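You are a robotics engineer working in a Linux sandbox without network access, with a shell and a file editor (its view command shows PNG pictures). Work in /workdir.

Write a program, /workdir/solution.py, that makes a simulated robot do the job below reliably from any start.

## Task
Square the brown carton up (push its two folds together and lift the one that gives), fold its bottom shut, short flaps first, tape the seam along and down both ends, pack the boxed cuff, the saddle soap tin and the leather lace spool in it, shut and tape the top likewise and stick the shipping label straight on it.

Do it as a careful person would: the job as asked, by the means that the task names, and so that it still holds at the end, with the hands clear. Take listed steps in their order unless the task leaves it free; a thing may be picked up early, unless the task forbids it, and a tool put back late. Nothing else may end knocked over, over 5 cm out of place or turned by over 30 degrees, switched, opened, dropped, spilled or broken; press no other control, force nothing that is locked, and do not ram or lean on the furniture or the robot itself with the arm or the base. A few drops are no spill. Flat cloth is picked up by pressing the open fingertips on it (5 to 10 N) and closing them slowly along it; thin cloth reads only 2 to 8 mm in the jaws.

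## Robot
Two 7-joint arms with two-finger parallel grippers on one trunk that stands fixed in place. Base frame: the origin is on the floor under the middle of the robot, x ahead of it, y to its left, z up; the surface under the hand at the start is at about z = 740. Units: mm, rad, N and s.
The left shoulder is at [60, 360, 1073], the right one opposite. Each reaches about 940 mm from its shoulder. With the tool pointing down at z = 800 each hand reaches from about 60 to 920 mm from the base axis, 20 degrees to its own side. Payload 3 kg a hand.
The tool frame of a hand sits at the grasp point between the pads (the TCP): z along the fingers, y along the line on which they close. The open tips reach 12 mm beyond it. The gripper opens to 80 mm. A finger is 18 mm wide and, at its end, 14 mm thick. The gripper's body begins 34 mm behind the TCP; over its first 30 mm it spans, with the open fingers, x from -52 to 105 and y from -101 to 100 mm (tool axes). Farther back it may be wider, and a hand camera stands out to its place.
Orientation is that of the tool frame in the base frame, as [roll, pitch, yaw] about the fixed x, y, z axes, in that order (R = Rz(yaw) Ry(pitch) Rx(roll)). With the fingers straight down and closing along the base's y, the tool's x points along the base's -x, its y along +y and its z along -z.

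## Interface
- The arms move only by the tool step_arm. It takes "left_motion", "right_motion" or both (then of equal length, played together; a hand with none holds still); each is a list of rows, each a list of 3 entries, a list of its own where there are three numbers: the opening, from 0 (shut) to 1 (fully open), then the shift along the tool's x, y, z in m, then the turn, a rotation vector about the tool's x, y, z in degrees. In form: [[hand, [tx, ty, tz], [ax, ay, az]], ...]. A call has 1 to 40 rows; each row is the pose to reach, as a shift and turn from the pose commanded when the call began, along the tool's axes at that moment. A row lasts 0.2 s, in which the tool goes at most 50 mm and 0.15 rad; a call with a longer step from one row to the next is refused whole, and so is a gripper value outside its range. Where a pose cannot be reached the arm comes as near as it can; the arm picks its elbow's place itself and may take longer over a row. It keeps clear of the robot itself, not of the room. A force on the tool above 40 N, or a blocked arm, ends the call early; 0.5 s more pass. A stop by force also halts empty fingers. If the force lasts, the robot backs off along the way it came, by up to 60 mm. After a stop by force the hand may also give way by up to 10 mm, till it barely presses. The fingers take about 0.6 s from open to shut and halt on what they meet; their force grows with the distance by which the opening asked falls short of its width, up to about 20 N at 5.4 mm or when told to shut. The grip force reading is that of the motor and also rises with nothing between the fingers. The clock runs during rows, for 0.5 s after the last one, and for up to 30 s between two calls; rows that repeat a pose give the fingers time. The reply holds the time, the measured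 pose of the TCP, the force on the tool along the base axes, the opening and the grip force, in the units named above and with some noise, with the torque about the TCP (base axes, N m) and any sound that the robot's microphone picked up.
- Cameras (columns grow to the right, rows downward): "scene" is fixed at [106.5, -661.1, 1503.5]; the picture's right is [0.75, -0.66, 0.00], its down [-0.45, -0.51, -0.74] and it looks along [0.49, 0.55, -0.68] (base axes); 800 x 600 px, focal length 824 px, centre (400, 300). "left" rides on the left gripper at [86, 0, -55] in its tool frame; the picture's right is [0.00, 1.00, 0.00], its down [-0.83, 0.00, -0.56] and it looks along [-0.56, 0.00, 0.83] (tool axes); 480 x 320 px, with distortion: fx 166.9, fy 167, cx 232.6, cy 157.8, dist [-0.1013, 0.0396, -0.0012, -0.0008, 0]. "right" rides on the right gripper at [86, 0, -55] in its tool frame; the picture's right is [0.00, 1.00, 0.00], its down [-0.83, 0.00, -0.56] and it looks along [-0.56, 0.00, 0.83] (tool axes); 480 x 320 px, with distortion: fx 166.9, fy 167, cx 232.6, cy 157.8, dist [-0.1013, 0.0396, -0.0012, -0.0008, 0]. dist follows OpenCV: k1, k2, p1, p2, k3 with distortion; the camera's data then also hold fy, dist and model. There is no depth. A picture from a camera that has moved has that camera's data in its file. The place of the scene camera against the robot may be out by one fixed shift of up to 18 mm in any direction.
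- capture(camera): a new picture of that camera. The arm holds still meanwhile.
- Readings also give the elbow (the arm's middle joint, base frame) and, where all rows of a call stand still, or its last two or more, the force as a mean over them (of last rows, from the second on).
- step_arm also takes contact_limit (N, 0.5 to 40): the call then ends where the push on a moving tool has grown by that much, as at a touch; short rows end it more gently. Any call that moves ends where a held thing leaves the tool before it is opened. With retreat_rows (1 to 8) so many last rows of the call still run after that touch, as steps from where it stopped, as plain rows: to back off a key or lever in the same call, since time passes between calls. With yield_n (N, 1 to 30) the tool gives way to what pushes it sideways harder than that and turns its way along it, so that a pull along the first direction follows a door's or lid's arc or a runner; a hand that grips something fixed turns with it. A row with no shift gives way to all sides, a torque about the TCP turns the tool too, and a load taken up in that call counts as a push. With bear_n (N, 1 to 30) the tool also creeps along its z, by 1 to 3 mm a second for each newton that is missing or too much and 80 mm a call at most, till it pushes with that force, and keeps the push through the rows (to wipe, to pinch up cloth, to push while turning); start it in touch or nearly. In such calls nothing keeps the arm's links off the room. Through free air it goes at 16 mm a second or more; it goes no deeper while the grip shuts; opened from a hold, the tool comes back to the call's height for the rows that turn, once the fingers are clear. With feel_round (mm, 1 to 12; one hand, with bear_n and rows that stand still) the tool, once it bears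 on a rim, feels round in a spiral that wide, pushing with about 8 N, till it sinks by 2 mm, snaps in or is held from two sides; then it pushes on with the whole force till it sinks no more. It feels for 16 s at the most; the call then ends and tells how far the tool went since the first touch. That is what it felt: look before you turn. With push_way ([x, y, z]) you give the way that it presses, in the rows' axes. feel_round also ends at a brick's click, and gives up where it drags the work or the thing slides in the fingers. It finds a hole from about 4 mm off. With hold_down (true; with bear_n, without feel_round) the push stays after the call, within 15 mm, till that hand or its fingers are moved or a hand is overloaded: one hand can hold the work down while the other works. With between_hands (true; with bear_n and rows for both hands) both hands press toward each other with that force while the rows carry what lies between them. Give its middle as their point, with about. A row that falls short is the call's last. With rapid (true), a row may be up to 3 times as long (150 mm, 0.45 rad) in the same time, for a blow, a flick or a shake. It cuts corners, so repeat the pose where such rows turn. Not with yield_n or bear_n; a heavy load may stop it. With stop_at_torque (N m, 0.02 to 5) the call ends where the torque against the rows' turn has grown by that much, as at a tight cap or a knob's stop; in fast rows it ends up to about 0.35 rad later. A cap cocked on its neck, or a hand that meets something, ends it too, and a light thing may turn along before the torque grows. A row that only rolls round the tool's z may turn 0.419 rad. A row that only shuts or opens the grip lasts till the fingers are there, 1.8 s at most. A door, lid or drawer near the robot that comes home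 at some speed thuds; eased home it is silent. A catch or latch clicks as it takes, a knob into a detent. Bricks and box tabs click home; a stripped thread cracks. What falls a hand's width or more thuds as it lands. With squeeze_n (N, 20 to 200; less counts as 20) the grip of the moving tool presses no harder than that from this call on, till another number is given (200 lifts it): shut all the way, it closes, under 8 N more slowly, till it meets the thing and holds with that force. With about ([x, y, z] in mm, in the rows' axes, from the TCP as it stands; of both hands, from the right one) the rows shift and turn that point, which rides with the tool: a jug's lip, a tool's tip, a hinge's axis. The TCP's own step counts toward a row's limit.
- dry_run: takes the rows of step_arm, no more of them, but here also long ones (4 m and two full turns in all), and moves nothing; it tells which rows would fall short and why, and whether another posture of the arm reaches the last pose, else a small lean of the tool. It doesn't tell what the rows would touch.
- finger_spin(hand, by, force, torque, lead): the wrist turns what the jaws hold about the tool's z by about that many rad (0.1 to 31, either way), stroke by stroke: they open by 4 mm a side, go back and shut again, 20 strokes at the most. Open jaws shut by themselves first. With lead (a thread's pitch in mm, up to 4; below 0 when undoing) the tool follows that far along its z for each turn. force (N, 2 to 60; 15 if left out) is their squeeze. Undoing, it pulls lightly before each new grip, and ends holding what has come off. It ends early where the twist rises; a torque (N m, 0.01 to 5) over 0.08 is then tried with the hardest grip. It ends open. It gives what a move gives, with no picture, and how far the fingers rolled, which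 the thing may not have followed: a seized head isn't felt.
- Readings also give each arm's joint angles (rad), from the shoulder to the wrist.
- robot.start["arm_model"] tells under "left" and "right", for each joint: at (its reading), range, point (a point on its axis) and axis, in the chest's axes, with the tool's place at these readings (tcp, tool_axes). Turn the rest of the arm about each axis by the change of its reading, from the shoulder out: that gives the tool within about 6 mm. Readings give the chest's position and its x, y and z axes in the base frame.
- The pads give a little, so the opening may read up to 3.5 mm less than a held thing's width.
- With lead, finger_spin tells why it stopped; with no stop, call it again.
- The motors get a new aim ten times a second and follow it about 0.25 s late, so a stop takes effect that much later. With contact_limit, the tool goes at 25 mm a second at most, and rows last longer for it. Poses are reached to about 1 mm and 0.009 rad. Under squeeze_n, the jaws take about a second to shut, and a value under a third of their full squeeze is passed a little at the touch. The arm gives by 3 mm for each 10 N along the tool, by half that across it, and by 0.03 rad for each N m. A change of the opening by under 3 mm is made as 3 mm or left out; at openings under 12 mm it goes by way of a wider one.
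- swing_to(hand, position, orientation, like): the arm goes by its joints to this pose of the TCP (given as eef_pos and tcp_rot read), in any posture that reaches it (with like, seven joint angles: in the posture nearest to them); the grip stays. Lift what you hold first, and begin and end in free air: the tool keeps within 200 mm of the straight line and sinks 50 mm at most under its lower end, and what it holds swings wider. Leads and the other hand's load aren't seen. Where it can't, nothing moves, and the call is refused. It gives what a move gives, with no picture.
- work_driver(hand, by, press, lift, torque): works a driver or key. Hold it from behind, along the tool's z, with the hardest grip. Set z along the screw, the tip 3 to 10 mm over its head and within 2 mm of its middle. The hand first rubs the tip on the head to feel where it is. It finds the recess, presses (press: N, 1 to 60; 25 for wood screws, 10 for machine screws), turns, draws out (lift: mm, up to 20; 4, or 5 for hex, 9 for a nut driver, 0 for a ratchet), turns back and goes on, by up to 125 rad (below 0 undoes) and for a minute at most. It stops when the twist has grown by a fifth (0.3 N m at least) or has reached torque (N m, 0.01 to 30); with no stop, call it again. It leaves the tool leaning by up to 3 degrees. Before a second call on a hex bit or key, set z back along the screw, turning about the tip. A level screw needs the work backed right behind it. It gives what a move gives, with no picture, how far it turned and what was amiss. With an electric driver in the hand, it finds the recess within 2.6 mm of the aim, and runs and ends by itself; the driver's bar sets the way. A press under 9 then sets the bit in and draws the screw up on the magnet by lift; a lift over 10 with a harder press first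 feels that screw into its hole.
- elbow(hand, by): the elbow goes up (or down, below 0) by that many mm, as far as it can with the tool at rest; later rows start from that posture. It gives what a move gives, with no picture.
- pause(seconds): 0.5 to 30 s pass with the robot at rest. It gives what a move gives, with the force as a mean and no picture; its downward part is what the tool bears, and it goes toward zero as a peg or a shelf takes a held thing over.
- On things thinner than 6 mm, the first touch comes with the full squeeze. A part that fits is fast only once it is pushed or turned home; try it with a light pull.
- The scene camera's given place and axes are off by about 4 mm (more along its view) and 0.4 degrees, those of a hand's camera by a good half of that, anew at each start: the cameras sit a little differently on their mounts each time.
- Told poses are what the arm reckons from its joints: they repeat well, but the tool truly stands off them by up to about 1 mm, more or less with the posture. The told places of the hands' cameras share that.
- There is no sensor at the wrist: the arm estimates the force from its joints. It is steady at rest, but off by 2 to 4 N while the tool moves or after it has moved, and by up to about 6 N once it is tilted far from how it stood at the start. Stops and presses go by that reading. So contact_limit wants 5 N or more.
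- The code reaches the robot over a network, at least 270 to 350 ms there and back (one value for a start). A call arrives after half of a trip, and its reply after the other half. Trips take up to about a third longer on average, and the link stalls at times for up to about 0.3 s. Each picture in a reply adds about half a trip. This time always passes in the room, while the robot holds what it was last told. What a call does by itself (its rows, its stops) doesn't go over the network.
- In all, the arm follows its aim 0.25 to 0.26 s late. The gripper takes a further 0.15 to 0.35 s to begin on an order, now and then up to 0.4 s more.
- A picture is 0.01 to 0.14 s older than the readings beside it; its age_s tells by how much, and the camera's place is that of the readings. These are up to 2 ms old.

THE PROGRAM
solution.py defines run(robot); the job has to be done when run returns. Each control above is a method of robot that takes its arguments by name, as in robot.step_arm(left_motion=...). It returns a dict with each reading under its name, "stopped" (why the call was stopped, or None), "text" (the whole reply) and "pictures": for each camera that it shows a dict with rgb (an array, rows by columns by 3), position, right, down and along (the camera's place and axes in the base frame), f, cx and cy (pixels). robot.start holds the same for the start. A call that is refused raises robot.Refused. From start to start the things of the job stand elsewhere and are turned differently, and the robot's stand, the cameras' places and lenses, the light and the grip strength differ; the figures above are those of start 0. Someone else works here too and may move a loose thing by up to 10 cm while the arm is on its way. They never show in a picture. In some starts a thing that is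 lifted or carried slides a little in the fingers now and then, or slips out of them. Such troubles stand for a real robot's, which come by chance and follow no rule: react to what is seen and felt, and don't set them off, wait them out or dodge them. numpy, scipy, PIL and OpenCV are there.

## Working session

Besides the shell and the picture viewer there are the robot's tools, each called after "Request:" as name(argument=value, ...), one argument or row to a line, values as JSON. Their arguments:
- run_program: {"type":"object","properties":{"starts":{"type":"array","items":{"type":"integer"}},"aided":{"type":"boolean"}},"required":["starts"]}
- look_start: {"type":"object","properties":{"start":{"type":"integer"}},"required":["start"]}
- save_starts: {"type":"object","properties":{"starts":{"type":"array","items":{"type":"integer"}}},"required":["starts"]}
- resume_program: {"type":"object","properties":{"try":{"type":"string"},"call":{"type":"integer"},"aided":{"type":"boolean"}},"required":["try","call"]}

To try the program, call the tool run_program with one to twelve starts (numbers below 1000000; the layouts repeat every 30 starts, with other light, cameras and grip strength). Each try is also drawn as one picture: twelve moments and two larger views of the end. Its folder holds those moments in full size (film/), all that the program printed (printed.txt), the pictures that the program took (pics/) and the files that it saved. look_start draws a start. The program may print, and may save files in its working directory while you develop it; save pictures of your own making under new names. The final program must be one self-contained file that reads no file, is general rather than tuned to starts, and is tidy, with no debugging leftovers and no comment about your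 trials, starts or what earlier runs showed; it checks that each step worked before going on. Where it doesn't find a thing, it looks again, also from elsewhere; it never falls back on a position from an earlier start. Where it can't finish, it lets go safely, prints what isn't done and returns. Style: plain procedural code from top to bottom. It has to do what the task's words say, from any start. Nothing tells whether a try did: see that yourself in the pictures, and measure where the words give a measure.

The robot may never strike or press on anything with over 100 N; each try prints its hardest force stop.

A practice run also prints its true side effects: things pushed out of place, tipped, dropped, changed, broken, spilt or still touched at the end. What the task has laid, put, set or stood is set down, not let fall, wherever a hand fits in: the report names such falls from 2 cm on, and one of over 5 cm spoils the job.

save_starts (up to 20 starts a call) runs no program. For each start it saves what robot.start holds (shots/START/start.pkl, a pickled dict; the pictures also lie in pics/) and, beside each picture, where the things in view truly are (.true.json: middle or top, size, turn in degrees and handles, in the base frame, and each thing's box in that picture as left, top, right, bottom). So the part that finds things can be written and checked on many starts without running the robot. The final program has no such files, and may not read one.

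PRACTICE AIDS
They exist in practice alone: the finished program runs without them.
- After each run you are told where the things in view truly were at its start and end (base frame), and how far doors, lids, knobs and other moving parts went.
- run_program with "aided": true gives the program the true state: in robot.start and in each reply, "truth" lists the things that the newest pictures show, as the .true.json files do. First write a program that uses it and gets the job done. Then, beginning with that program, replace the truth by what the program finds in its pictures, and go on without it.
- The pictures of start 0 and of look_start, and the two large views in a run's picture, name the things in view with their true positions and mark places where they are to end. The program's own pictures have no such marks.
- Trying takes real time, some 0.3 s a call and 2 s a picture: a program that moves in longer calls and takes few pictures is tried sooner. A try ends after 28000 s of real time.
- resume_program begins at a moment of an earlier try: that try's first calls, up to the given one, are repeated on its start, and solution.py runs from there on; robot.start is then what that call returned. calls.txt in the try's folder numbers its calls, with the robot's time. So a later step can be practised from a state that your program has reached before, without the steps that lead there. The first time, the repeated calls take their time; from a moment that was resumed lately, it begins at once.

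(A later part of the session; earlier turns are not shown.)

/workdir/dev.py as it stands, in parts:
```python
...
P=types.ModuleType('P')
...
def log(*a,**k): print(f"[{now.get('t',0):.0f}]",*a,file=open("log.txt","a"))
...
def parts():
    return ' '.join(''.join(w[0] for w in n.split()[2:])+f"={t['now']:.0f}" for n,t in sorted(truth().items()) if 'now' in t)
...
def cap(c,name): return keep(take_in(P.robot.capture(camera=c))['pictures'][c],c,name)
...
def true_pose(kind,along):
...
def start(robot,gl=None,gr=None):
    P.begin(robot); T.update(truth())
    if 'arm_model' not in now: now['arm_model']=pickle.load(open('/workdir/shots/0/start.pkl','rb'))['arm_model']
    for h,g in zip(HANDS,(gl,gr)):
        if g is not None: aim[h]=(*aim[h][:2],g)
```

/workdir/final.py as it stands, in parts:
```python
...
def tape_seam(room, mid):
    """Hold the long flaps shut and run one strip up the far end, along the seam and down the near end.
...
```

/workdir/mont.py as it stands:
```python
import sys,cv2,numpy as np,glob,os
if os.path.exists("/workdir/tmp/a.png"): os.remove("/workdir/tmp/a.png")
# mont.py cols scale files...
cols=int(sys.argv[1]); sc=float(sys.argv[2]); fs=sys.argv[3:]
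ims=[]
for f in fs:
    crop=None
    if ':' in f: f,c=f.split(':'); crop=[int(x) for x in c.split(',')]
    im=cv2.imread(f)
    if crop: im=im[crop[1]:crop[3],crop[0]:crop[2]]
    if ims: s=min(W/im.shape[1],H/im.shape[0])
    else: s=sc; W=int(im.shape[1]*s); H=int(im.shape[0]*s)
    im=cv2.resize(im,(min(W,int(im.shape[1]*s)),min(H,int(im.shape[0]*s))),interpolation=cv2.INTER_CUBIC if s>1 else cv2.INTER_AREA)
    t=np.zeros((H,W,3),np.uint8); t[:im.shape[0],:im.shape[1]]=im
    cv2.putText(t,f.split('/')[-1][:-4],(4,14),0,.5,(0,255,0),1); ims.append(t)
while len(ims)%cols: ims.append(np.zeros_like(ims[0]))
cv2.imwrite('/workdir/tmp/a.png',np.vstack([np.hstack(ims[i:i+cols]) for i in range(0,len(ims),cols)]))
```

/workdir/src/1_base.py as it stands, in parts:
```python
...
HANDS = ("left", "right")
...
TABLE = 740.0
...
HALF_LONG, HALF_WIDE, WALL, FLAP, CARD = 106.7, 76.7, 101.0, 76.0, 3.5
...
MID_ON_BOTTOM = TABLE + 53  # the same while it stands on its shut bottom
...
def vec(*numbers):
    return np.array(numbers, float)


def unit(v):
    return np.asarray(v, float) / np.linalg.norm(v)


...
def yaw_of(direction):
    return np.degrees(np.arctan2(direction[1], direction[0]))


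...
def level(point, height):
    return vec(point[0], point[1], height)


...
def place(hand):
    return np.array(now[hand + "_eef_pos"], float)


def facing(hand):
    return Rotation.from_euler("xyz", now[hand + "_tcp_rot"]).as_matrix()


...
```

```bash
cd /workdir; sed -n 421,1000p src/3_job.py
```

```text
    wait(8)
    together([at(angle) for angle in (70, 50, 30)], step=15)
    move({hand: [place(hand) + 80 * Z + 30 * SIDE[hand]] for hand in HANDS})


def spread_long_flaps(centre, along):
    """Bend both long flaps outward together, so that a hand fits in between them."""
    def at(angle):
        poses = []
        for hand in HANDS:
            out = np.cross(Z, along) * np.sign(np.cross(Z, along) @ SIDE[hand])
            R = tool(-Z * cos(22) - out * sin(22), out)
            tip = level(centre, MID_ON_BOTTOM + 51) + HALF_WIDE * out + 58 * (Z * cos(angle) + out * sin(angle))
            poses.append((tip - R @ vec(11, 0, 13), R, 0.8))
        return poses

    hover_both([[(p + 90 * SIDE[hand], R), (p, R)] for hand, (p, R, _) in zip(HANDS, at(-16))], 0.8)
    together([[(p + 60 * Z,) for p, _, _ in at(-16)], at(-16)])
    together([at(angle) for angle in range(0, 71, 10)], step=12)
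    wait(8)
    together([at(angle) for angle in (55, 40, 25)], step=15)
    move({hand: [place(hand) + 70 * Z, place(hand) + 110 * Z + 70 * SIDE[hand]] for hand in HANDS})


# ---------------------------------------------------------------- taping

WALL_STRETCHES = {"far end", "far edge", "near end"}


def gun_grasp(gun):
    """The grasp on the lying gun's handle, close behind the roll."""
    grip_point, nose = gun
    return level(grip_point, TABLE + 29), tool(-Z, -nose)


def on_the_roll(gun, height=0):
    """The right hand with both open fingertips on the lying gun's roll, in line with the handle, where it won't tip."""
    grip_point, nose = gun
    under = np.cross(nose, Z)
    R = tool(-Z * cos(27) - under * sin(27), -under)
    return level(grip_point + 75 * nose - 2 * under, TABLE + 54 + height) - R @ vec(-9, 0, 12), R


def slide_gun(room, goal):
    """Press on the roll and slide the lying gun to the goal."""
    for attempt in range(7):
        hover("right", [on_the_roll(room["gun"], 130), on_the_roll(room["gun"]), on_the_roll(goal)], 0.65, TABLE + 190)
        go("right", on_the_roll(room["gun"], 130), rest=1)
        expected, gun = room["gun"], find_gun(room)
        room["gun"] = gun
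        if apart(gun[0], goal[0]) < 8 and gun[1] @ goal[1] > cos(4 + 2 * attempt):
            return
        if apart(gun[0], expected[0]) > 30:
            if goal is not room["gun home"] and apart(expected[0], room["gun home"][0]) < 15:
                room["gun home"] = gun  # someone has laid it elsewhere
            continue
        go("right", on_the_roll(gun, 12), rest=2)
        unloaded = force("right")[2]
        go("right", on_the_roll(gun, -3), step=2, rest=2)
        log("roll force", round(force("right")[2] - unloaded, 1))
        if force("right")[2] > unloaded + 3:
            # The gun only turns with the hand while it slides, so a short way is made longer.
            detour = max(0, 25 - apart(gun[0], goal[0]) / 2) * (gun[1] @ goal[1] < cos(4))
            halfway = ((gun[0] + goal[0]) / 2 - detour * gun[1], unit(gun[1] + goal[1]))
            go("right", on_the_roll(halfway, -3), on_the_roll(goal, -3), step=8, turn=0.04, rest=1)
            room["gun"] = goal
        go("right", on_the_roll(room["gun"], 130))
    raise Unfinished("the tape gun could not be slid along the table")


def handy_place(room):
    """The nearest place for the gun where the hand can take it upright, clear of the feeder and the carton."""
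    (home, home_nose), (label, along) = room["gun home"], room["label"]
    outline = vec(-114, 11), vec(-114, -11), vec(-50, 11), vec(10, 22), vec(75, 25), vec(130, 30), vec(193, 43)
    fingers = [vec(u, w) for u in (-31, 31) for w in (52, 80, 104)] + [vec(-108, 15)]

    def spread(points, grip_point, nose):
        return level(grip_point, TABLE) + np.array(points) @ [nose, np.cross(nose, Z)]

    p, R, _ = tab_pose(*label_approach(room["label"]), 0, 38)
    hand = np.vstack([block((-31, 0, 31), range(-104, 105, 16), [-34]), block((-9, 9), (-33, -19, 19, 33), (-12, 12))])
    peeling = np.vstack([p - back * along - 4 * Z + hand @ R.T for back in (0, 10)])

    def cost(gun):
        way = np.vstack([spread(outline, home + (gun[0] - home) * share, unit(home_nose + (gun[1] - home_nose) * share))
                         for share in (0.25, 0.5, 0.75, 1)])
        margins = (outside_block(spread(fingers, *gun), label + 14 * along, along, (72, 59), LABEL_TOP).min() - 14,
                   outside_block(way, label + 26 * along, along, (64, 59), LABEL_TOP).min() - 12,
                   outside_block(way, *room["box"], (HALF_LONG, HALF_WIDE), FREE).min() - 30,
                   outside_block(peeling, gun[0] - 50 * gun[1], gun[1], (64, 11), TABLE + 47).min() - 6,
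                   outside_block(peeling, spread([(75, -28)], *gun)[0], gun[1], (53, 53), TABLE + 58).min() - 6,
                   outside_block(peeling, spread([(170, 25)], *gun)[0], gun[1], (23, 20), TABLE + 55).min() - 6,
                   apart(gun[0], BASE["right"]) - 370)
        return apart(gun[0], home) + abs(yaw_of(gun[1]) - yaw_of(home_nose)) - 30 * np.minimum(margins, 0).sum()

    return min(((home + vec(x, y, 0), rot(Z, turn) @ home_nose)
                for x in range(-40, 101, 10) for y in range(0, 221, 10) for turn in (0, -12, 12)), key=cost)


def holds_gun():
    return abs(gap("right") - 22) < 3


def take_gun(room, ready, then):
    """Pick the gun up and bring it to the ready pose, in a posture that suits the poses that follow."""
    handy = handy_place(room)
    log("handy", handy[0].round(), yaw_of(handy[1]), "from", room["gun home"][0].round())
    for _ in range(6):
        slide_gun(room, handy)
        p, R = gun_grasp(room["gun"])
        hover("right", [(p + 130 * Z, R), (p, R), (p + 270 * Z, DOWN)], 0.65, TABLE + 190)
        go("right", p + 130 * Z, rest=1)
        room["gun"] = find_gun(room)
        p, R = gun_grasp(room["gun"])
        if apart(p, handy[0]) > 12:
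            continue
        if go("right", (p + 55 * Z, R)) and go("right", p, step=12, contact_limit=10):
            grip("right", 0)
            if holds_gun():
                go("right", p + 30 * Z, step=10)
            if holds_gun():
                go("right", p + 150 * Z, (p + 300 * Z, DOWN), ready, step=25, turn=0.1)
            if holds_gun():
                swing("right", *ready, then)
            if holds_gun():
                return
            grip("right", 0.65)
        rise("right", TABLE + 160)
        room["gun"] = find_gun(room)
    raise Unfinished("the tape gun could not be picked up")


def put_gun_back(room):
    p, R = gun_grasp(room["gun"])
    go("right", (p + 300 * Z, DOWN), (p + 200 * Z, R), step=25, turn=0.1)
    swing("right", p + 200 * Z, R, [(p, R)])
    if holds_gun():
        go("right", p + 12 * Z, step=25)
    if holds_gun():
        touch("right", p - 3 * Z, 5)
    dropped = not holds_gun()
    grip("right", 0.65)
    go("right", p + 150 * Z)
    if dropped:
        room["gun"] = find_gun(room)


def gun_pose(roller, run, pitch, droop):
    """The hand's pose with the gun's roller at a point. At pitch 90 its nose points down, at less it trails."""
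    nose, under = -run * cos(pitch) - Z * sin(pitch), run * sin(pitch) - Z * cos(pitch)
    return roller - 180 * nose - 31 * under, tool(np.cross(nose, under), -nose) @ rot(Y, -droop)


def tape_seam(room, mid):
    """Hold the long flaps shut and run one strip up the far end, along the seam and down the near end.

    Returns the stretches of the end walls on which tape was heard coming off the roll.
    """
    centre, along = room["box"]
    top, left, taped, droop = level(centre, mid + 53), np.cross(Z, along), set(), 0

    def roller(end, *points):
        """The roller so far past the far (1) or near (-1) end's edge and so high above it, at this pitch."""
        edge = top + end * (HALF_LONG + CARD / 2) * along
        return [gun_pose(edge - ahead * along + up * Z, -along, pitch, droop) for ahead, up, pitch in points]

    (p, R), = roller(1, (-20, 50, 100))
    aside = (p - 170 * Y, R)
    take_gun(room, aside, roller(1, (-20, -40, 100), (110, 8, 60)) + roller(-1, (4, -38, 42)))
    droop = gun_droop()
    log("droop", round(droop, 1))

    press = top - 45 * along
    hover("left", [(press, tool(-Z, -along))], 0.8)
    go("left", press + 58 * Z)
    go("left", (press + 36 * Z, None, 0.7), (press + 21 * Z, None, 0.5), (press + 14 * Z, None, 0.4), step=6, rest=3)
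    go("left", press + 6 * Z, step=3, rest=2)
    trace("held")

    def roll(end, *points):
        go("right", *roller(end, *points), step=4, turn=0.04, rest=3)
        trace(f"roll {end} {points[-1][0]} give {give('right'):.1f}", ["right"])

    def roll_on_wall(stretch, end, depth, heights, pitch):
        """The gun gives in the jaws, so the roller is pushed in deeper till the tape is heard to take."""
        for depth in (depth, depth + 2.5, depth + 5):
            heard.clear()
            roll(end, *[(end * depth, up, pitch) for up in heights])
            if "rip" in " ".join(heard):
                taped.add(stretch)
                break
        return depth

    go("right", *roller(1, (-20, 50, 100), (-20, -40, 100)), step=20)
    depth = roll_on_wall("far end", 1, 0, [-40], 100)
    roll_on_wall("far edge", 1, depth + 1.5, [-40, -14], 100)
    roll(1, (-14, -6, 100), (-14, 8, 102), (-3, 14, 104), (8, 8, 108))
    low = 8 - np.clip(3.5 - give("right"), 0, 6)  # the roller's height at which it bears well on the seam
    roll(1, (10, low, 108), (65, low, 110))
    if droop > 3:
        # With the roller pressed on the seam, the hand can turn itself straight on the handle.
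        droop = 0
        go("right", *roller(1, (65, low - 1, 110)), turn=0.03, rest=2)
        trace("straight", ["right"])
        droop = gun_droop()
        log("droop", round(droop, 1))

    # The first stretch of tape holds the flaps. The left hand makes way and then steadies the carton from the side.
    steady = top + 30 * along + 62 * left + 7 * Z, tool(-left - 1.2 * Z, left)
    go("left", press + 25 * Z, press + 40 * left + 50 * Z, press + 150 * left + 120 * Z)
    swing("left", steady[0] + 80 * left + 110 * Z, steady[1], [steady])
    roll(1, (85, low, 85), (110, low, 60), (160, low, 45))
    go("left", (steady[0] + 30 * Z, None, 0.8))
    go("left", steady[0], step=6, rest=2)
    roll(-1, (-5, low, 40), (10, 9, 38), (21, 3, 36), (21, -12, 34), (14, -20, 34), (1, -22, 34))
    roll_on_wall("near end", -1, -1, [-22, -38], 34)
    roll(-1, (4, -38, 42), (4, -38, 53), (40, -38, 53))  # tipping the gun cuts the tape
    go("left", steady[0] + 70 * Z + 30 * left, steady[0] + 150 * Z + 100 * left)
    park("left")
    go("right", *roller(-1, (40, 20, 55), (0, 50, 65), (-80, 50, 85)), aside, step=20)
    put_gun_back(room)
    return taped


def flaps_stand(room, mid, wanted, otherwise):
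    """Tells whether the (short, long) flaps stand nearer to the wanted angles than to the others."""
    shapes = [open_carton(mid, *angles) for angles in (wanted, otherwise)]
    return find_box(room, *shapes)[0] is shapes[0]


def shut_and_tape(room, mid, spread):
    """Fold the four flaps that stand up, the short ones first, and tape them."""
    swivel(room, mid, 0, spread, Y)
    for _ in range(3):
        fold_short_flaps(*room["box"], mid)
        if flaps_stand(room, mid, (92, -spread), (0, -spread)):
            break
    else:
        raise Unfinished("the short flaps would not stay in")
    swivel(room, mid, 92, spread, X)
    for _ in range(3):
        fold_long_flaps(*room["box"], mid, spread)
        if flaps_stand(room, mid, (92, 46), (92, -spread)):
            break
    else:
        raise Unfinished("the long flaps would not fold")
    unheard = set(WALL_STRETCHES)
    for _ in range(2):
        unheard -= tape_seam(room, mid)
        bare = bare_seam(room, mid) if flaps_stand(room, mid, (90, 90), (92, 46)) else 2 * HALF_LONG
        log("sounds missing", unheard, "bare", bare)
        if not unheard and not bare:
            return
    need(bare <= 20 and len(unheard) < 2, "the tape would not go on")
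    print("The tape holds, but it may fall short at one place.")


# ---------------------------------------------------------------- packing

PACKING_LEAN, OVER_FLAPS = 28, TABLE + 235


def set_down_inside(name, spot, R, room):
    """Carry one of the goods into the carton and stand it on a spot. Tells whether it was let go there."""
    from_p, from_R, lean = pick_up(name, room, (PACKING_LEAN,))
    p = spot + (from_p[2] - TABLE) * Z
    beside = vec(p[0], room["box"][0][1] + 260, 0)
    if from_p[1] < beside[1]:
        beside = from_p
    way = [(from_p + 42 * Z, from_R), (level(beside, from_p[2] + 42), from_R), (level(beside, OVER_FLAPS), from_R),
           (level((beside + p) / 2, OVER_FLAPS), halfway_round(R, lean)), (level(p, OVER_FLAPS), R)]
    if not go("left", *way[1:], step=25, turn=0.1) and holds_goods():
        # The wrist has come to an end, so the arm takes another posture.
        rise("left", OVER_FLAPS)
        go("left", way[3], way[2], step=25, turn=0.1)
        hover("left", [way[4], (p, R)])
        go("left", way[4], step=25)
    let_go_inside = False
    if holds_goods():
        go("left", p + 6 * Z, step=8, contact_limit=10)
        trace("in")
        if place("left")[2] < p[2] + 24:
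            touch("left", p - 18 * Z)
            trace(f"down {place('left')[2] - p[2]:.1f}")
            let_go_inside = holds_goods()
            grip("left", 0.95)
    go("left", level(place("left"), OVER_FLAPS), step=20)
    if holds_goods():
        go("left", *way[-2::-1], step=25, turn=0.1)
        if holds_goods():
            put_down(from_p, from_R)
    return let_go_inside


def push_to_middle(p, R, astray):
    """Close the jaws on a thing that stands astray in the carton and bring it to p, out of the short flaps' way."""
    start = p + 3 * unit(astray)
    hover("left", [(level(start, OVER_FLAPS), R), (start, R)], 0.95, OVER_FLAPS)
    if go("left", start, step=8, contact_limit=10):
        grip("left", 0)
        go("left", p, step=2, rest=2)
        grip("left", 0.95)
    trace("pushed")
    go("left", level(place("left"), OVER_FLAPS), step=20)


def look_inside(name, height, taken, room):
    """Look into the carton for one of the goods, standing at this height and not at the taken places."""
    (centre, along), picture = room["box"], find_box(room, SPREAD_OPEN)[1]
    if apart(room["box"][0], centre) < 10:  # a flap that the hand has brushed shifts the outline across
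        room["box"] = (centre + along * ((room["box"][0] - centre) @ along), along)
    sighting = locate_goods(picture, name, room["box"][0], 70, on_bench(room, taken), height)
    log("inside", name, (sighting.centre - room["box"][0]).round(), round(sighting.match, 2))
    return sighting


def pack_one(name, offset, R, height, taken, room):
    """Get one of the goods into the carton, this far left of its middle. Returns how it is seen there."""
    stood = room["goods"][name][0]
    for _ in range(6):
        centre, along = room["box"]
        spot = level(centre + offset * np.cross(Z, along), height)
        let_go_inside = set_down_inside(name, spot, rot(Z, yaw_of(along)) @ R, room)
        over_carton = apart(place("left"), centre) < 200
        sighting = look_inside(name, height, taken, room)
        if sighting.match > SURE or let_go_inside:
            return sighting
        try:
            find_goods(room)
        except Unfinished:
            need(over_carton, f"the {name} has slipped and is lost")
            return sighting  # it slipped over the carton and is not on the table, so it lies inside
        if apart(room["goods"][name][0], room["box"][0]) < 270:
            # It has fallen so close by that the carton has to make way for the hand.
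            swivel(room, MID_ON_BOTTOM, 0, SPREAD, X, 140)
            set_aside(name, stood, room)
        swivel(room, MID_ON_BOTTOM, 0, SPREAD, X)
    raise Unfinished(f"the {name} could not be packed")


def pack(room):
    """Lay the cuff on the carton's floor, then stand the tin and the spool on it. The hand only fits in lengthwise."""
    park("right")
    need(find_box(room, SPREAD_OPEN, UPRIGHT)[0] is SPREAD_OPEN, "the long flaps would not stay spread")
    height, offset, taken = TABLE + CARD + 0.5, 0, []
    for name, from_last, limits in ((CUFF, 0, (-12, -12)), (TIN, -27, (-41, -36)), (SPOOL, 56, (13, 30))):
        offset = np.clip(offset + from_last, *limits)
        R = goods_tool(-90 * np.sign(offset), PACKING_LEAN)
        sighting = pack_one(name, offset, R, height, taken, room)
        del room["goods"][name]
        for _ in range(2):
            centre, along = room["box"]
            astray = along * ((sighting.centre - centre) @ along)
            if name != CUFF and sighting.match > SURE and 5 < np.linalg.norm(astray) < 20:
                push_to_middle(level(sighting.centre - astray, height + 20), rot(Z, yaw_of(along)) @ R, astray)
                sighting = look_inside(name, height, taken, room)
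        if sighting.match > SURE:
            offset = (sighting.centre - room["box"][0]) @ np.cross(Z, room["box"][1])
        if name == CUFF:
            height += GOODS[CUFF][2]
        else:
            taken.append((sighting.centre, 35))


# ---------------------------------------------------------------- the label

def tab_pose(fold, along, roll, bend=62, jaws=0, pitch=62):
    """The right hand with the edge of the label's end tab, bent up from the fold, in the middle of its rear pad."""
    slope, normal = along * cos(pitch) - Z * sin(pitch), along * sin(pitch) + Z * cos(pitch)
    edge = fold + TAB * (Z * sin(bend) - along * cos(bend))
    return edge + jaws / 2 * normal, tool(slope, np.cross(along, Z)) @ rot(Y, roll), jaws / 80


def label_approach(label):
    """The fold of the label on the feeder, its direction, and the roll of the hand that suits the arm there."""
    middle, along = label
    fold = level(middle - (LABEL_LONG / 2 - TAB - 1) * along, LABEL_TOP)

    def strain(roll):
        p, R, _ = tab_pose(fold, along, roll)
        cost, q = posture("right", [(p - 25 * Z, R), (p - 30 * along + 130 * Z, R)])
        return cost + max(0, 0.45 - abs(q[5])) + abs(roll) / 400

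    return fold, along, min((-35, -25, -15, 0, 15, 25, 35), key=strain)


def peel_label(room):
    """Lift the overhanging end of the label with one finger, pinch it and peel the label off the feeder."""
    for _ in range(5):
        expected = room["label"][0]
        room["label"] = find_label(room, expected, 190, 110)
        if apart(room["label"][0], expected) > 20:
            continue
        fold, along, roll = label_approach(room["label"])
        lifting = [tab_pose(fold + bend / 13 * Z, along, roll, bend, 38) for bend in (0, 13, 26, 39)]
        p, R, opening = lifting[0]
        under, before = p - 2.5 * Z - along, p - 2.5 * Z - 10 * along
        hover("right", [(before, R), lifting[-1]], opening, TABLE + 230)
        go("right", before + 30 * Z, step=20)
        if go("right", before, step=8) and go("right", under, *lifting, step=2.5, rest=2):
            grip("right", 0)
            trace(f"label pinched roll {roll} gap {gap('right')} q={vec(*now['right_joint angles']).round(2)}")
            if 0.05 < gap("right") < 2:
                go("right", *[place("right") - back * along + up * Z
                              for back, up in ((0, 8), (8, 28), (25, 70), (30, 130))], step=5)
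                trace(f"peeled gap {gap('right')}")
                cap("right", "peeled")
                if gap("right") > 0.05:
                    return roll
            grip("right", opening)
        go("right", place("right") - 30 * along, step=5)
    raise Unfinished("the label could not be peeled off")


def stick_label(room):
    """Lay the label along the right half of the carton's top, far end first, and press it down."""
    centre, along = room["box"]
    park("left", centre[1] + 330)
    roll = peel_label(room)
    middle = level(centre - 34 * np.cross(Z, along), MID_ON_BOTTOM + 52)
    fold = middle - (LABEL_LONG / 2 - TAB) * along

    def laying(angle, lift=0):
        swung = (LABEL_LONG - TAB) * (Z * sin(angle) + along * (1 - cos(angle)))
        return tab_pose(fold + swung + lift * Z, along, roll)

    def opening_up(jaws, sunk):
        """As the jaws open, the front finger comes down on the label. It holds it while the rear one pulls off."""
        bend, pitch, depth = (np.interp(jaws, (0, 16, 30, 50, 56), stages) for stages in (
            (62, 60, 52, 40, 24 + abs(roll) / 7), (62, 68, 78, 88, 96), sunk * vec(1, 1, 0.8, 0.45, 0)))
        return tab_pose(fold - depth * Z, along, roll, bend, jaws, pitch)

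    hover("right", [laying(68, 60), laying(68), laying(0)], height=FREE - 40)
    go("right", laying(68, 20), step=15, rest=3)
    go("right", *[laying(angle, -2) for angle in range(63, -1, -9)], step=5, rest=4)
    # The deeper the label sits in the jaws, the lower the hand has to go till its fold bears on the carton.
    sunk = 0
    while give("right") < 1.3 and sunk < 14:
        sunk += 1.5
        go("right", laying(0, -2 - sunk), rest=3)
    trace(f"laid sunk {sunk}", ["right"])
    go("right", *[opening_up(jaws, sunk) for jaws in range(12, 57, 4)], step=2.5, turn=0.04, rest=3)
    trace("held")
    go("right", (aim["right"][0] - 12 * along + 1.2 * Z, None, 1), step=4, rest=4)
    trace("free")
    go("right", place("right") + 110 * Z, step=15)
    hover("right", [(middle + 60 * Z, tool(-Z, -along))], 0.4, TABLE + 190)
    for offset in (43, 14, -14, -43):
        go("right", middle + offset * along + 20 * Z)
        go("right", middle + offset * along + 8 * Z, step=4, rest=3)
        trace("press")
        go("right", middle + offset * along + 20 * Z)
    rise("right")


def check_label(room):
    picture, top = find_box(room, SHUT)[1], MID_ON_BOTTOM + 52
    centre, along = room["box"]
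    sighting = locate(picture, Shape("white", top, [slab(LABEL_LONG, LABEL_WIDE, top, top)]),
                      centre - 34 * np.cross(Z, along), 40, about(along, 20))
    log("label on box", (sighting.centre - centre)[:2].round(), round(yaw_of(sighting.along) - yaw_of(along), 1), round(sighting.match, 2))
    need(sighting.match > SURE, "the label is not on the carton")
    need(sighting.along @ along > cos(7), "the label is not straight")


# ---------------------------------------------------------------- the job

def let_go(room):
    """Set down whatever a hand still holds and lift both hands clear."""
    for hand in HANDS:
        stay(hand)
        if aim[hand][2] == 0 and gap(hand) > 10:
            if hand == "left":
                touch(hand, level(place(hand), TABLE + 15))
            else:
                rise(hand, FREE + 80)
                put_gun_back(room)
        grip(hand, 1)
        rise(hand)


def run(the_robot):
    begin(the_robot)
    to_do = ["square the carton up", "shut and tape its bottom", "pack it", "shut and tape its top", "label it",
             "put the tape gun back"]
    room = {"box": None, "goods": dict.fromkeys(GOODS)}
    try:
        survey(room)
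        room["spot"] = before_leaflet(room, max(room["middle"] + 70, 70, room["label"][0][1] + 420), 200)
        clear_the_bench(room)
        square_up(room)
        stand_bottom_up(room)
        to_do.pop(0)

        shut_and_tape(room, MID_ON_FLAPS, 0)
        slide_gun(room, room["gun home"])
        to_do.pop(0)

        turn_upright(room)
        spread_long_flaps(*room["box"])
        pack(room)
        to_do.pop(0)

        shut_and_tape(room, MID_ON_BOTTOM, SPREAD)
        to_do.pop(0)

        stick_label(room)
        slide_gun(room, room["gun home"])
        to_do.pop()
        check_label(room)
        for hand in HANDS:
            park(hand)
        print("The carton is packed, taped and labelled.")
    except (Unfinished, robot.Refused, ValueError, IndexError, cv2.error) as trouble:
        print(f"Stopped: {trouble}. Not done: {'; '.join(to_do)}.")
        with contextlib.suppress(Unfinished, robot.Refused):
            let_go(room)
```

```bash
cd /workdir; fs=""; for s in 319 321 322 323 324 325 326 327 328; do f=$(ls runs/119_start$s/pics/*_left.png | sort -t/ -k4 -V | tail -1); fs="$fs $f:130,30,340,220"; done; python mont.py 3 2.2 $fs; for s in 319 320 321 322 323 324 325 326 327 328; do echo $s: $(cat runs/119_start$s/printed.txt | tail -3); done
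```

```text
319: The carton is packed, taped and labelled.
320: Stopped: the carton was not found in the shape it should have. Not done: shut and tape its top; label it; put the tape gun back.
321: The carton is packed, taped and labelled.
322: The carton is packed, taped and labelled.
323: The carton is packed, taped and labelled.
324: The carton is packed, taped and labelled.
325: The carton is packed, taped and labelled.
326: The carton is packed, taped and labelled.
327: The carton is packed, taped and labelled.
328: The carton is packed, taped and labelled.
```

View /workdir/tmp/a.png

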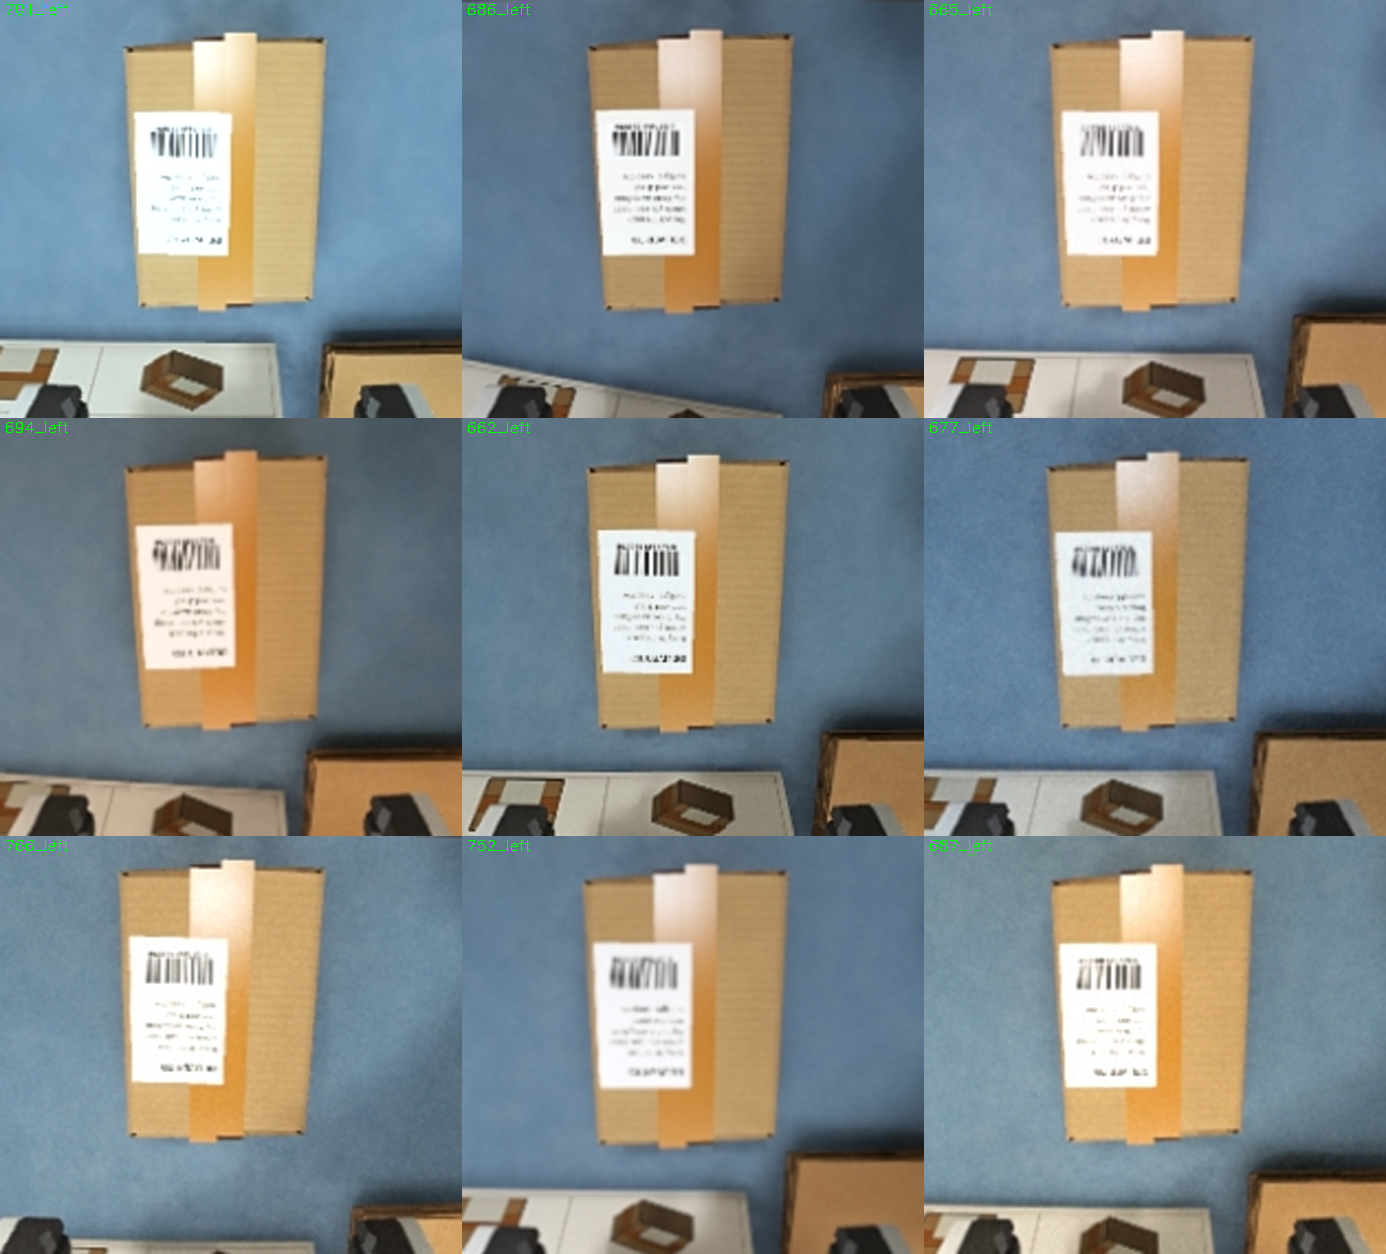

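```bash
cd /workdir; sed -n 575,670p runs/119_start320/calls.txt | cut -c1-200; ls runs/119_start320/pics | tail -24; ls runs/119_start320/film
```

```text
575 1282.2 s step_arm
576 1284.3 s swing_to
577 1284.6 s capture
578 1285.8 s step_arm
579 1287.7 s swing_to
580 1289.5 s step_arm
581 1291.4 s step_arm
582 1294.7 s step_arm
583 1296.5 s step_arm
584 1300.2 s step_arm
585 1302.6 s step_arm
586 1304.3 s step_arm
587 1306.0 s step_arm
588 1309.0 s step_arm
589 1313.3 s step_arm
590 1317.6 s step_arm
591 1322.2 s step_arm
592 1326.5 s step_arm
593 1329.9 s step_arm
594 1330.2 s capture
595 1332.7 s step_arm
596 1337.0 s swing_to
597 1345.9 s step_arm
598 1354.3 s step_arm
599 1355.7 s step_arm
600 1357.9 s step_arm
601 1366.7 s step_arm
602 1368.4 s step_arm
603 1370.8 s step_arm
604 1374.0 s step_arm
605 1377.3 s step_arm
606 1384.2 s step_arm
607 1386.1 s step_arm
608 1387.3 s step_arm
609 1391.1 s swing_to
610 1398.2 s step_arm
611 1406.7 s step_arm
612 1408.8 s swing_to
613 1411.4 s step_arm
614 1412.8 s step_arm
615 1415.4 s step_arm
616 1417.1 s step_arm
617 1419.8 s swing_to
618 1421.5 s step_arm
619 1422.8 s step_arm
620 1423.2 s capture
621 1425.0 s step_arm
622 1426.7 s swing_to
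623 1427.9 s step_arm
624 1428.2 s capture
625 1429.7 s step_arm
626 1431.9 s swing_to
627 1433.9 s step_arm
628 1434.2 s capture
629 1436.8 s swing_to
630 1438.0 s step_arm
631 1438.3 s capture
632 1439.7 s step_arm
633 1440.9 s swing_to
634 1442.1 s step_arm
635 1442.5 s capture
636 1444.6 s swing_to
637 1445.8 s step_arm
638 1446.2 s capture
639 1447.6 s step_arm
640 1450.1 s swing_to
641 1452.1 s step_arm
642 1452.4 s capture
643 1455.8 s swing_to
644 1457.8 s step_arm
645 1458.1 s capture
646 1459.6 s step_arm
647 1461.7 s swing_to
648 1462.9 s step_arm
649 1463.2 s capture
650 1466.2 s swing_to
651 1467.4 s step_arm
652 1467.8 s capture
653 1469.3 s step_arm
654 1471.6 s swing_to
655 1473.6 s step_arm
656 1473.9 s capture
657 1477.0 s swing_to
658 1479.0 s step_arm
659 1479.4 s capture
660 1481.8 s step_arm
661 1482.9 s step_arm
662 1485.6 s step_arm
663 1487.4 s step_arm
681_left.json
681_left.png
686_left.json
686_left.png
690_left.json
690_left.png
693_left.json
693_left.png
697_left.json
697_left.png
700_left.json
700_left.png
704_left.json
704_left.png
707_left.json
707_left.png
711_left.json
711_left.png
714_left.json
714_left.png
718_left.json
718_left.png
721_left.json
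721_left.png
00_0s.png
01_47s.png
02_85s.png
03_141s.png
04_202s.png
05_322s.png
06_475s.png
07_707s.png
08_828s.png
09_1022s.png
10_1220s.png
11_1488s.png
```

View /workdir/runs/119_start320/film.png

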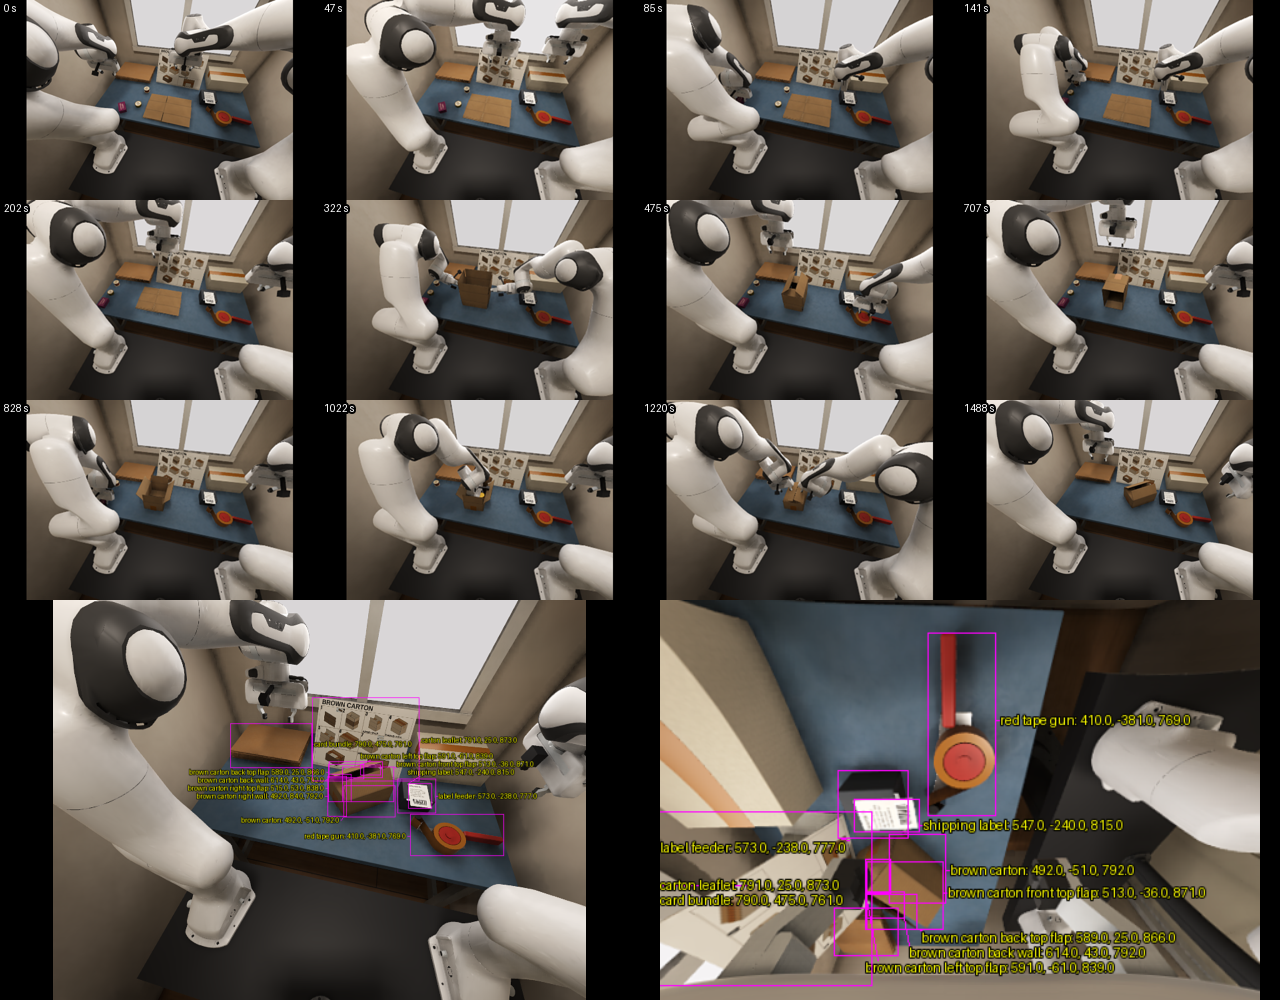

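```bash
cd /workdir; cat dev.py; cat drv.py
```

```text
import sys,pickle,json,numpy as np,glob,types
P=types.ModuleType('P')
src=''.join(open(f).read() for f in sorted(glob.glob('/workdir/src/*.py')))
open('prog.py','w').write(src)
exec(compile(src,'prog.py','exec'),P.__dict__)
globals().update({k:v for k,v in P.__dict__.items() if not k.startswith('__') and k!='run'})
T={}; TT={}; ROOM={}
def log(*a,**k): print(f"[{now.get('t',0):.0f}]",*a,file=open("log.txt","a"))
P.log=log
def truth(): return {t['name']:t for t in now.get('truth') or []}
def parts():
    return ' '.join(''.join(w[0] for w in n.split()[2:])+f"={t['now']:.0f}" for n,t in sorted(truth().items()) if 'now' in t)
def trace(tag='',hands=HANDS):
    s=f"{tag}:"
    for h in hands: s+=f" {h[0].upper()} e={(place(h)-aim[h][0]).round().astype(int).tolist()} F={force(h).round().astype(int).tolist()} g={gap(h)}"
    s+=' '+' '.join(x.split('heard')[1].strip(': ')[:30] for x in NEW); NEW.clear()
    log(s)
NEW=[]; P.trace=trace
def where(n=3):
    f=sys._getframe(1); st=[]
    while f and len(st)<n:
        if f.f_code.co_filename=='prog.py' and f.f_code.co_name not in('move','go','together','<genexpr>','views','snap','look','find','hover','swing'): st.append(f'{f.f_code.co_name}:{f.f_lineno}')
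        f=f.f_back
    return st
_take=P.take_in; LAST=[None]; VERB=[]
def take_in(r):
    _take(r); NEW.extend(l for l in r['text'].splitlines() if 'heard' in l)
    if r.get('pictures'): T.update(truth())
    bad=[l for l in r['text'].split('\n') if 'out of reach' in l]
    if (r['stopped'] and 'as much as was asked' not in r['stopped']) or bad:
        m=f"!! {where(2)} {str(r['stopped'])[:90]} {[b[-90:] for b in bad]}"; log(m); print(f"[{r['t']:.0f}]",m)
    if VERB: log('  q',where(1),*[f"{h[0]} {np.round(now[h+'_joint angles'],1)} el{np.round(now[h+'_elbow']).astype(int)}" for h in VERB])
    for h in HANDS:
        q=now[h+'_joint angles']; e=now[h+'_elbow']; wall=730-SIDE[h][1]*(e[1]-ROOM.get('middle',0))
        if (q[3]>2.84 or wall<150) and LAST[0]!=(h,where(1)): LAST[0]=(h,where(1)); log('cramped',h,where(2),np.round(q,1),f'wall {wall:.0f}')
    return r
P.take_in=take_in
NP=[0]
def keep(pic,c,name):
    name=f'v{NP[0]:02d}_{name}'.replace(' ','_'); NP[0]+=1
    cv2.imwrite(name+'.png',np.asarray(pic['rgb'])[:,:,::-1])
    d={k:(np.asarray(v).tolist()) for k,v in pic.items() if k not in('rgb','colours')}; d['truth']=now.get('truth'); d['tcp']=[place(c).tolist(),facing(c).tolist()] if c!='scene' else None
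    json.dump(d,open(name+'.json','w')); return pic
def cap(c,name): return keep(take_in(P.robot.capture(camera=c))['pictures'][c],c,name)
def _cap(c,name):
    cap(c,name); t=truth().get('shipping label')
    if t and name=='peeled': log('label bite',round(57-np.linalg.norm(vec(*t['centre'])-place('right')),1))
P.cap=_cap
_snap=P.snap
P.snap=lambda h: keep(_snap(h),h,where(1)[0].split(':')[0] if where(1) else 'x')
def true_pose(kind,along):
    t=truth()
    if kind in GOODS and kind in t: return vec(*t[kind]['centre']),t[kind]['yaw'] if kind==CUFF else None
    if kind=='flat' and 'brown carton inside' in t:
        t=t['brown carton inside']; u=heading(t['yaw']); return level(t['top'],TABLE)+75*u+44.5*np.cross(Z,u),t['yaw']
    if kind=='gun' and 'red tape gun' in t and 'handles' in t['red tape gun']: t=t['red tape gun']; return level(t['handles'][0],TABLE)+54*heading(t['yaw']),t['yaw']
    if kind=='label' and 'shipping label' in t: t=t['shipping label']; return vec(*t['centre']),t['yaw']+90
    if kind=='box':
        W={k:vec(*t[f'brown carton {k} wall']['centre']) for k in('left','right','back') if f'brown carton {k} wall' in t}
        if 'brown carton' in t: W['front']=vec(*t['brown carton']['centre'])
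        for a,b in(('left','right'),('front','back')):
            if a in W and b in W:
                d=W[a]-W[b]; return (W[a]+W[b])/2,(yaw_of(d*np.sign(d@along)) if a=='left' and abs(d[2])<50 else None)
def report(kind,pose,extra=''):
    t=true_pose(kind,pose[1]); s=f"see {kind} {pose[0][:2].round()} {yaw_of(pose[1]):.1f}"
    if t: s+=f" err {(pose[0]-t[0])[:2].round(1)}"+(f" {wrap(yaw_of(pose[1])-t[1],180 if kind==CUFF else 360):.1f}" if t[1] is not None else '')+(' ##' if apart(pose[0],t[0])>7 else '')
    log(s,extra)
def wrapf(name,after):
    f=getattr(P,name)
    def g(*a,**k):
        r=f(*a,**k); after(r,*a); return r
    setattr(P,name,g); globals()[name]=g
wrapf('find_flat',lambda r,room:report('flat',r)); wrapf('find_gun',lambda r,room:report('gun',r)); wrapf('find_label',lambda r,*a:report('label',r))
wrapf('still_there',lambda r,n,room:report(n,room['goods'][n],'' if r else 'NOT THERE'))
wrapf('find_box',lambda r,room,*a:(report('box',room['box'],parts()),save(room)))
wrapf('find_leaflet',lambda r,room:(ROOM.update(room),log('table',round(room['front']),round(room['left']),'leaflet',r[0].round(),yaw_of(r[1]).round(),[T[k].get(j) for k in T if 'leaflet' in k for j in('centre','yaw')])))
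def _dr(r):
    t=truth().get('red tape gun')
    if t and 'handles' in t:
        h,c=((vec(*x)-place('right'))@facing('right') for x in(t['handles'][0],t['centre'])); log('droop true',round(np.degrees(np.arctan2(c[2]-h[2],h[0]-c[0])),1),'x',h[0].round(1),'ff',now['right_finger_force'])
wrapf('gun_droop',_dr)
wrapf('survey',lambda r,room:save(room))
def save(room): pickle.dump((room,dict(camera_error)),open(f"room{now['t']:04.0f}.pkl",'wb'))
def load(run,t):
    fs=[f for f in sorted(glob.glob(f'/workdir/runs/{run}/room*.pkl')) if int(f[-8:-4])<=t+1]
    room,e=pickle.load(open(fs[-1],'rb')); camera_error.update(e); ROOM.update(room); return room
def start(robot,gl=None,gr=None):
    P.begin(robot); T.update(truth())
    if 'arm_model' not in now: now['arm_model']=pickle.load(open('/workdir/shots/0/start.pkl','rb'))['arm_model']
    for h,g in zip(HANDS,(gl,gr)):
        if g is not None: aim[h]=(*aim[h][:2],g)
import sys; sys.path.insert(0,'/workdir')
import dev; from dev import *
def run(robot): P.run(robot)
```

```bash
cd /workdir; ls runs/119_start320/pics/*.png | tail -22; sed -n 560,577p runs/119_start320/calls.txt; ls runs/119_start320/; head -c 600 runs/119_start320/calls.txt
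```

```text
runs/119_start320/pics/579_left.png
runs/119_start320/pics/582_left.png
runs/119_start320/pics/595_left.png
runs/119_start320/pics/610_left.png
runs/119_start320/pics/614_left.png
runs/119_start320/pics/618_right.png
runs/119_start320/pics/625_right.png
runs/119_start320/pics/628_right.png
runs/119_start320/pics/637_right.png
runs/119_start320/pics/654_right.png
runs/119_start320/pics/681_left.png
runs/119_start320/pics/686_left.png
runs/119_start320/pics/690_left.png
runs/119_start320/pics/693_left.png
runs/119_start320/pics/697_left.png
runs/119_start320/pics/700_left.png
runs/119_start320/pics/704_left.png
runs/119_start320/pics/707_left.png
runs/119_start320/pics/711_left.png
runs/119_start320/pics/714_left.png
runs/119_start320/pics/718_left.png
runs/119_start320/pics/721_left.png
560 1248.3 s step_arm
561 1251.1 s step_arm
562 1253.3 s step_arm
563 1255.0 s step_arm
564 1256.1 s swing_to
565 1257.3 s step_arm
566 1257.6 s capture
567 1261.4 s swing_to
568 1262.7 s step_arm
569 1263.1 s capture
570 1264.7 s step_arm
571 1267.8 s step_arm
572 1270.5 s step_arm
573 1271.9 s step_arm
574 1280.8 s step_arm
575 1282.2 s step_arm
576 1284.3 s swing_to
577 1284.6 s capture
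calls.txt
film
film.png
pics
printed.txt
solution.py
1 1.1 s step_arm
2 3.6 s swing_to
3 4.9 s step_arm
4 6.8 s swing_to
5 8.2 s step_arm
6 8.6 s capture
7 11.4 s swing_to
8 12.7 s step_arm
9 13.0 s capture
10 14.4 s step_arm
11 16.8 s swing_to
12 18.1 s step_arm
13 18.4 s capture
14 21.1 s swing_to
15 23.1 s step_arm
16 23.5 s capture
17 25.9 s step_arm
18 28.1 s swing_to
19 30.1 s step_arm
20 30.5 s capture
21 32.8 s step_arm
22 35.6 s swing_to
23 37.6 s step_arm
24 37.9 s capture
25 41.4 s swing_to
26 43.5 s step_arm
27 43.8 s capture
28 46.1 s swing_to
29 47.4 s step_arm
30 47.7 s capture
31 51.0 s swing_to
32 52.8 s step_arm
33 53.1 s captu
```

```bash
cd /workdir; R=runs/119_start320/pics; python mont.py 3 0.95 $R/610_left.png $R/614_left.png $R/628_right.png $R/637_right.png $R/654_right.png $R/681_left.png
```

```text
(no output)
```

View /workdir/tmp/a.png

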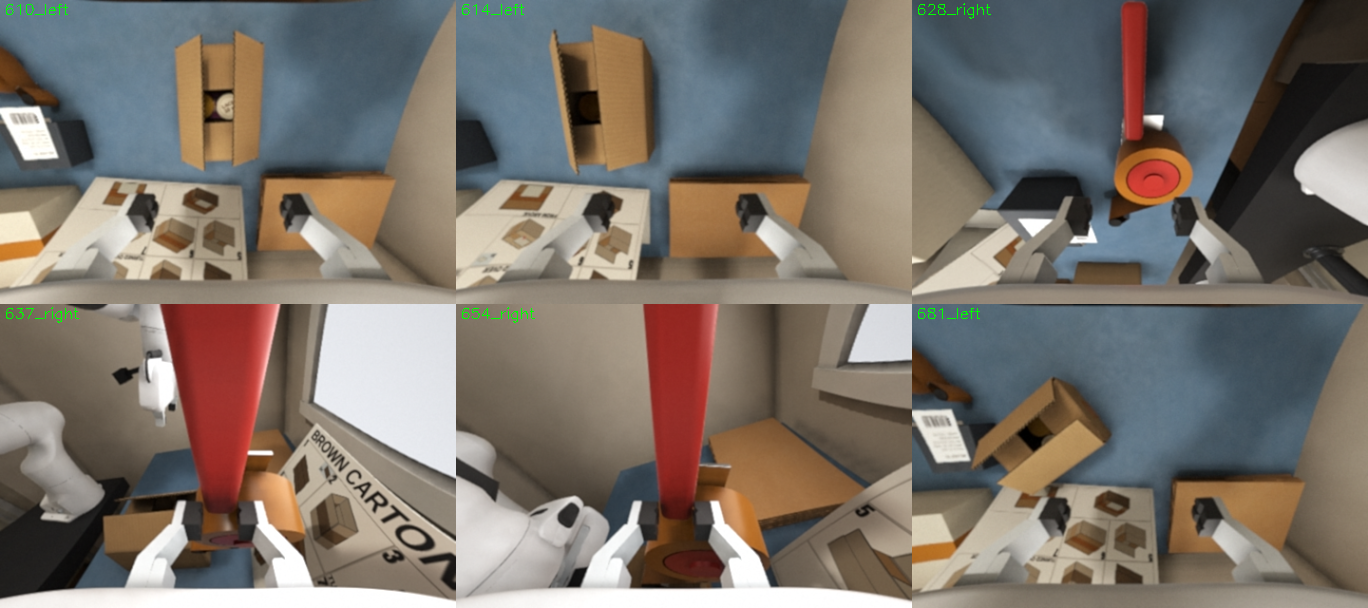

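```bash
cd /workdir; cat > solution.py <<'EOF'
import sys; sys.path.insert(0,'/workdir')
import dev; from dev import *
def run(robot):
    start(robot,1,0)
    cap('scene','s')
    c,y=true_pose('box',X) or (None,None)
    log('true box',c,y, parts())
    log('right',place('right'),facing('right').round(3))
    # the right hand stands at the 'aside' pose, which tells where the program took the carton to be
    p,R=place('right')+170*Y,facing('right')
    nose=-R[:,0]; under=np.cross(R[:,2],nose)
    along=unit(level(np.cross(Z,-R[:,2]),0)); along*=np.sign(along[0])
    roller=p+180*nose+31*under
    centre=level(roller-(20+HALF_LONG+CARD/2)*along,TABLE)
    log('prog box',centre,yaw_of(along),roller)
    room={'box':(centre,along),'gun':(vec(410,-381,TABLE),Y)}
    P.take_gun=lambda *a:None
    P.put_gun_back=lambda *a:None
    tr=P.trace
    def t2(tag='',hands=HANDS):
        cap('scene',tag[:10].replace(' ','_')); tr(tag+' '+parts()+' '+str(true_pose('box',X)),HANDS)
    P.trace=t2
    log(tape_seam(room,MID_ON_BOTTOM))
EOF
```

```text
(no output)
```

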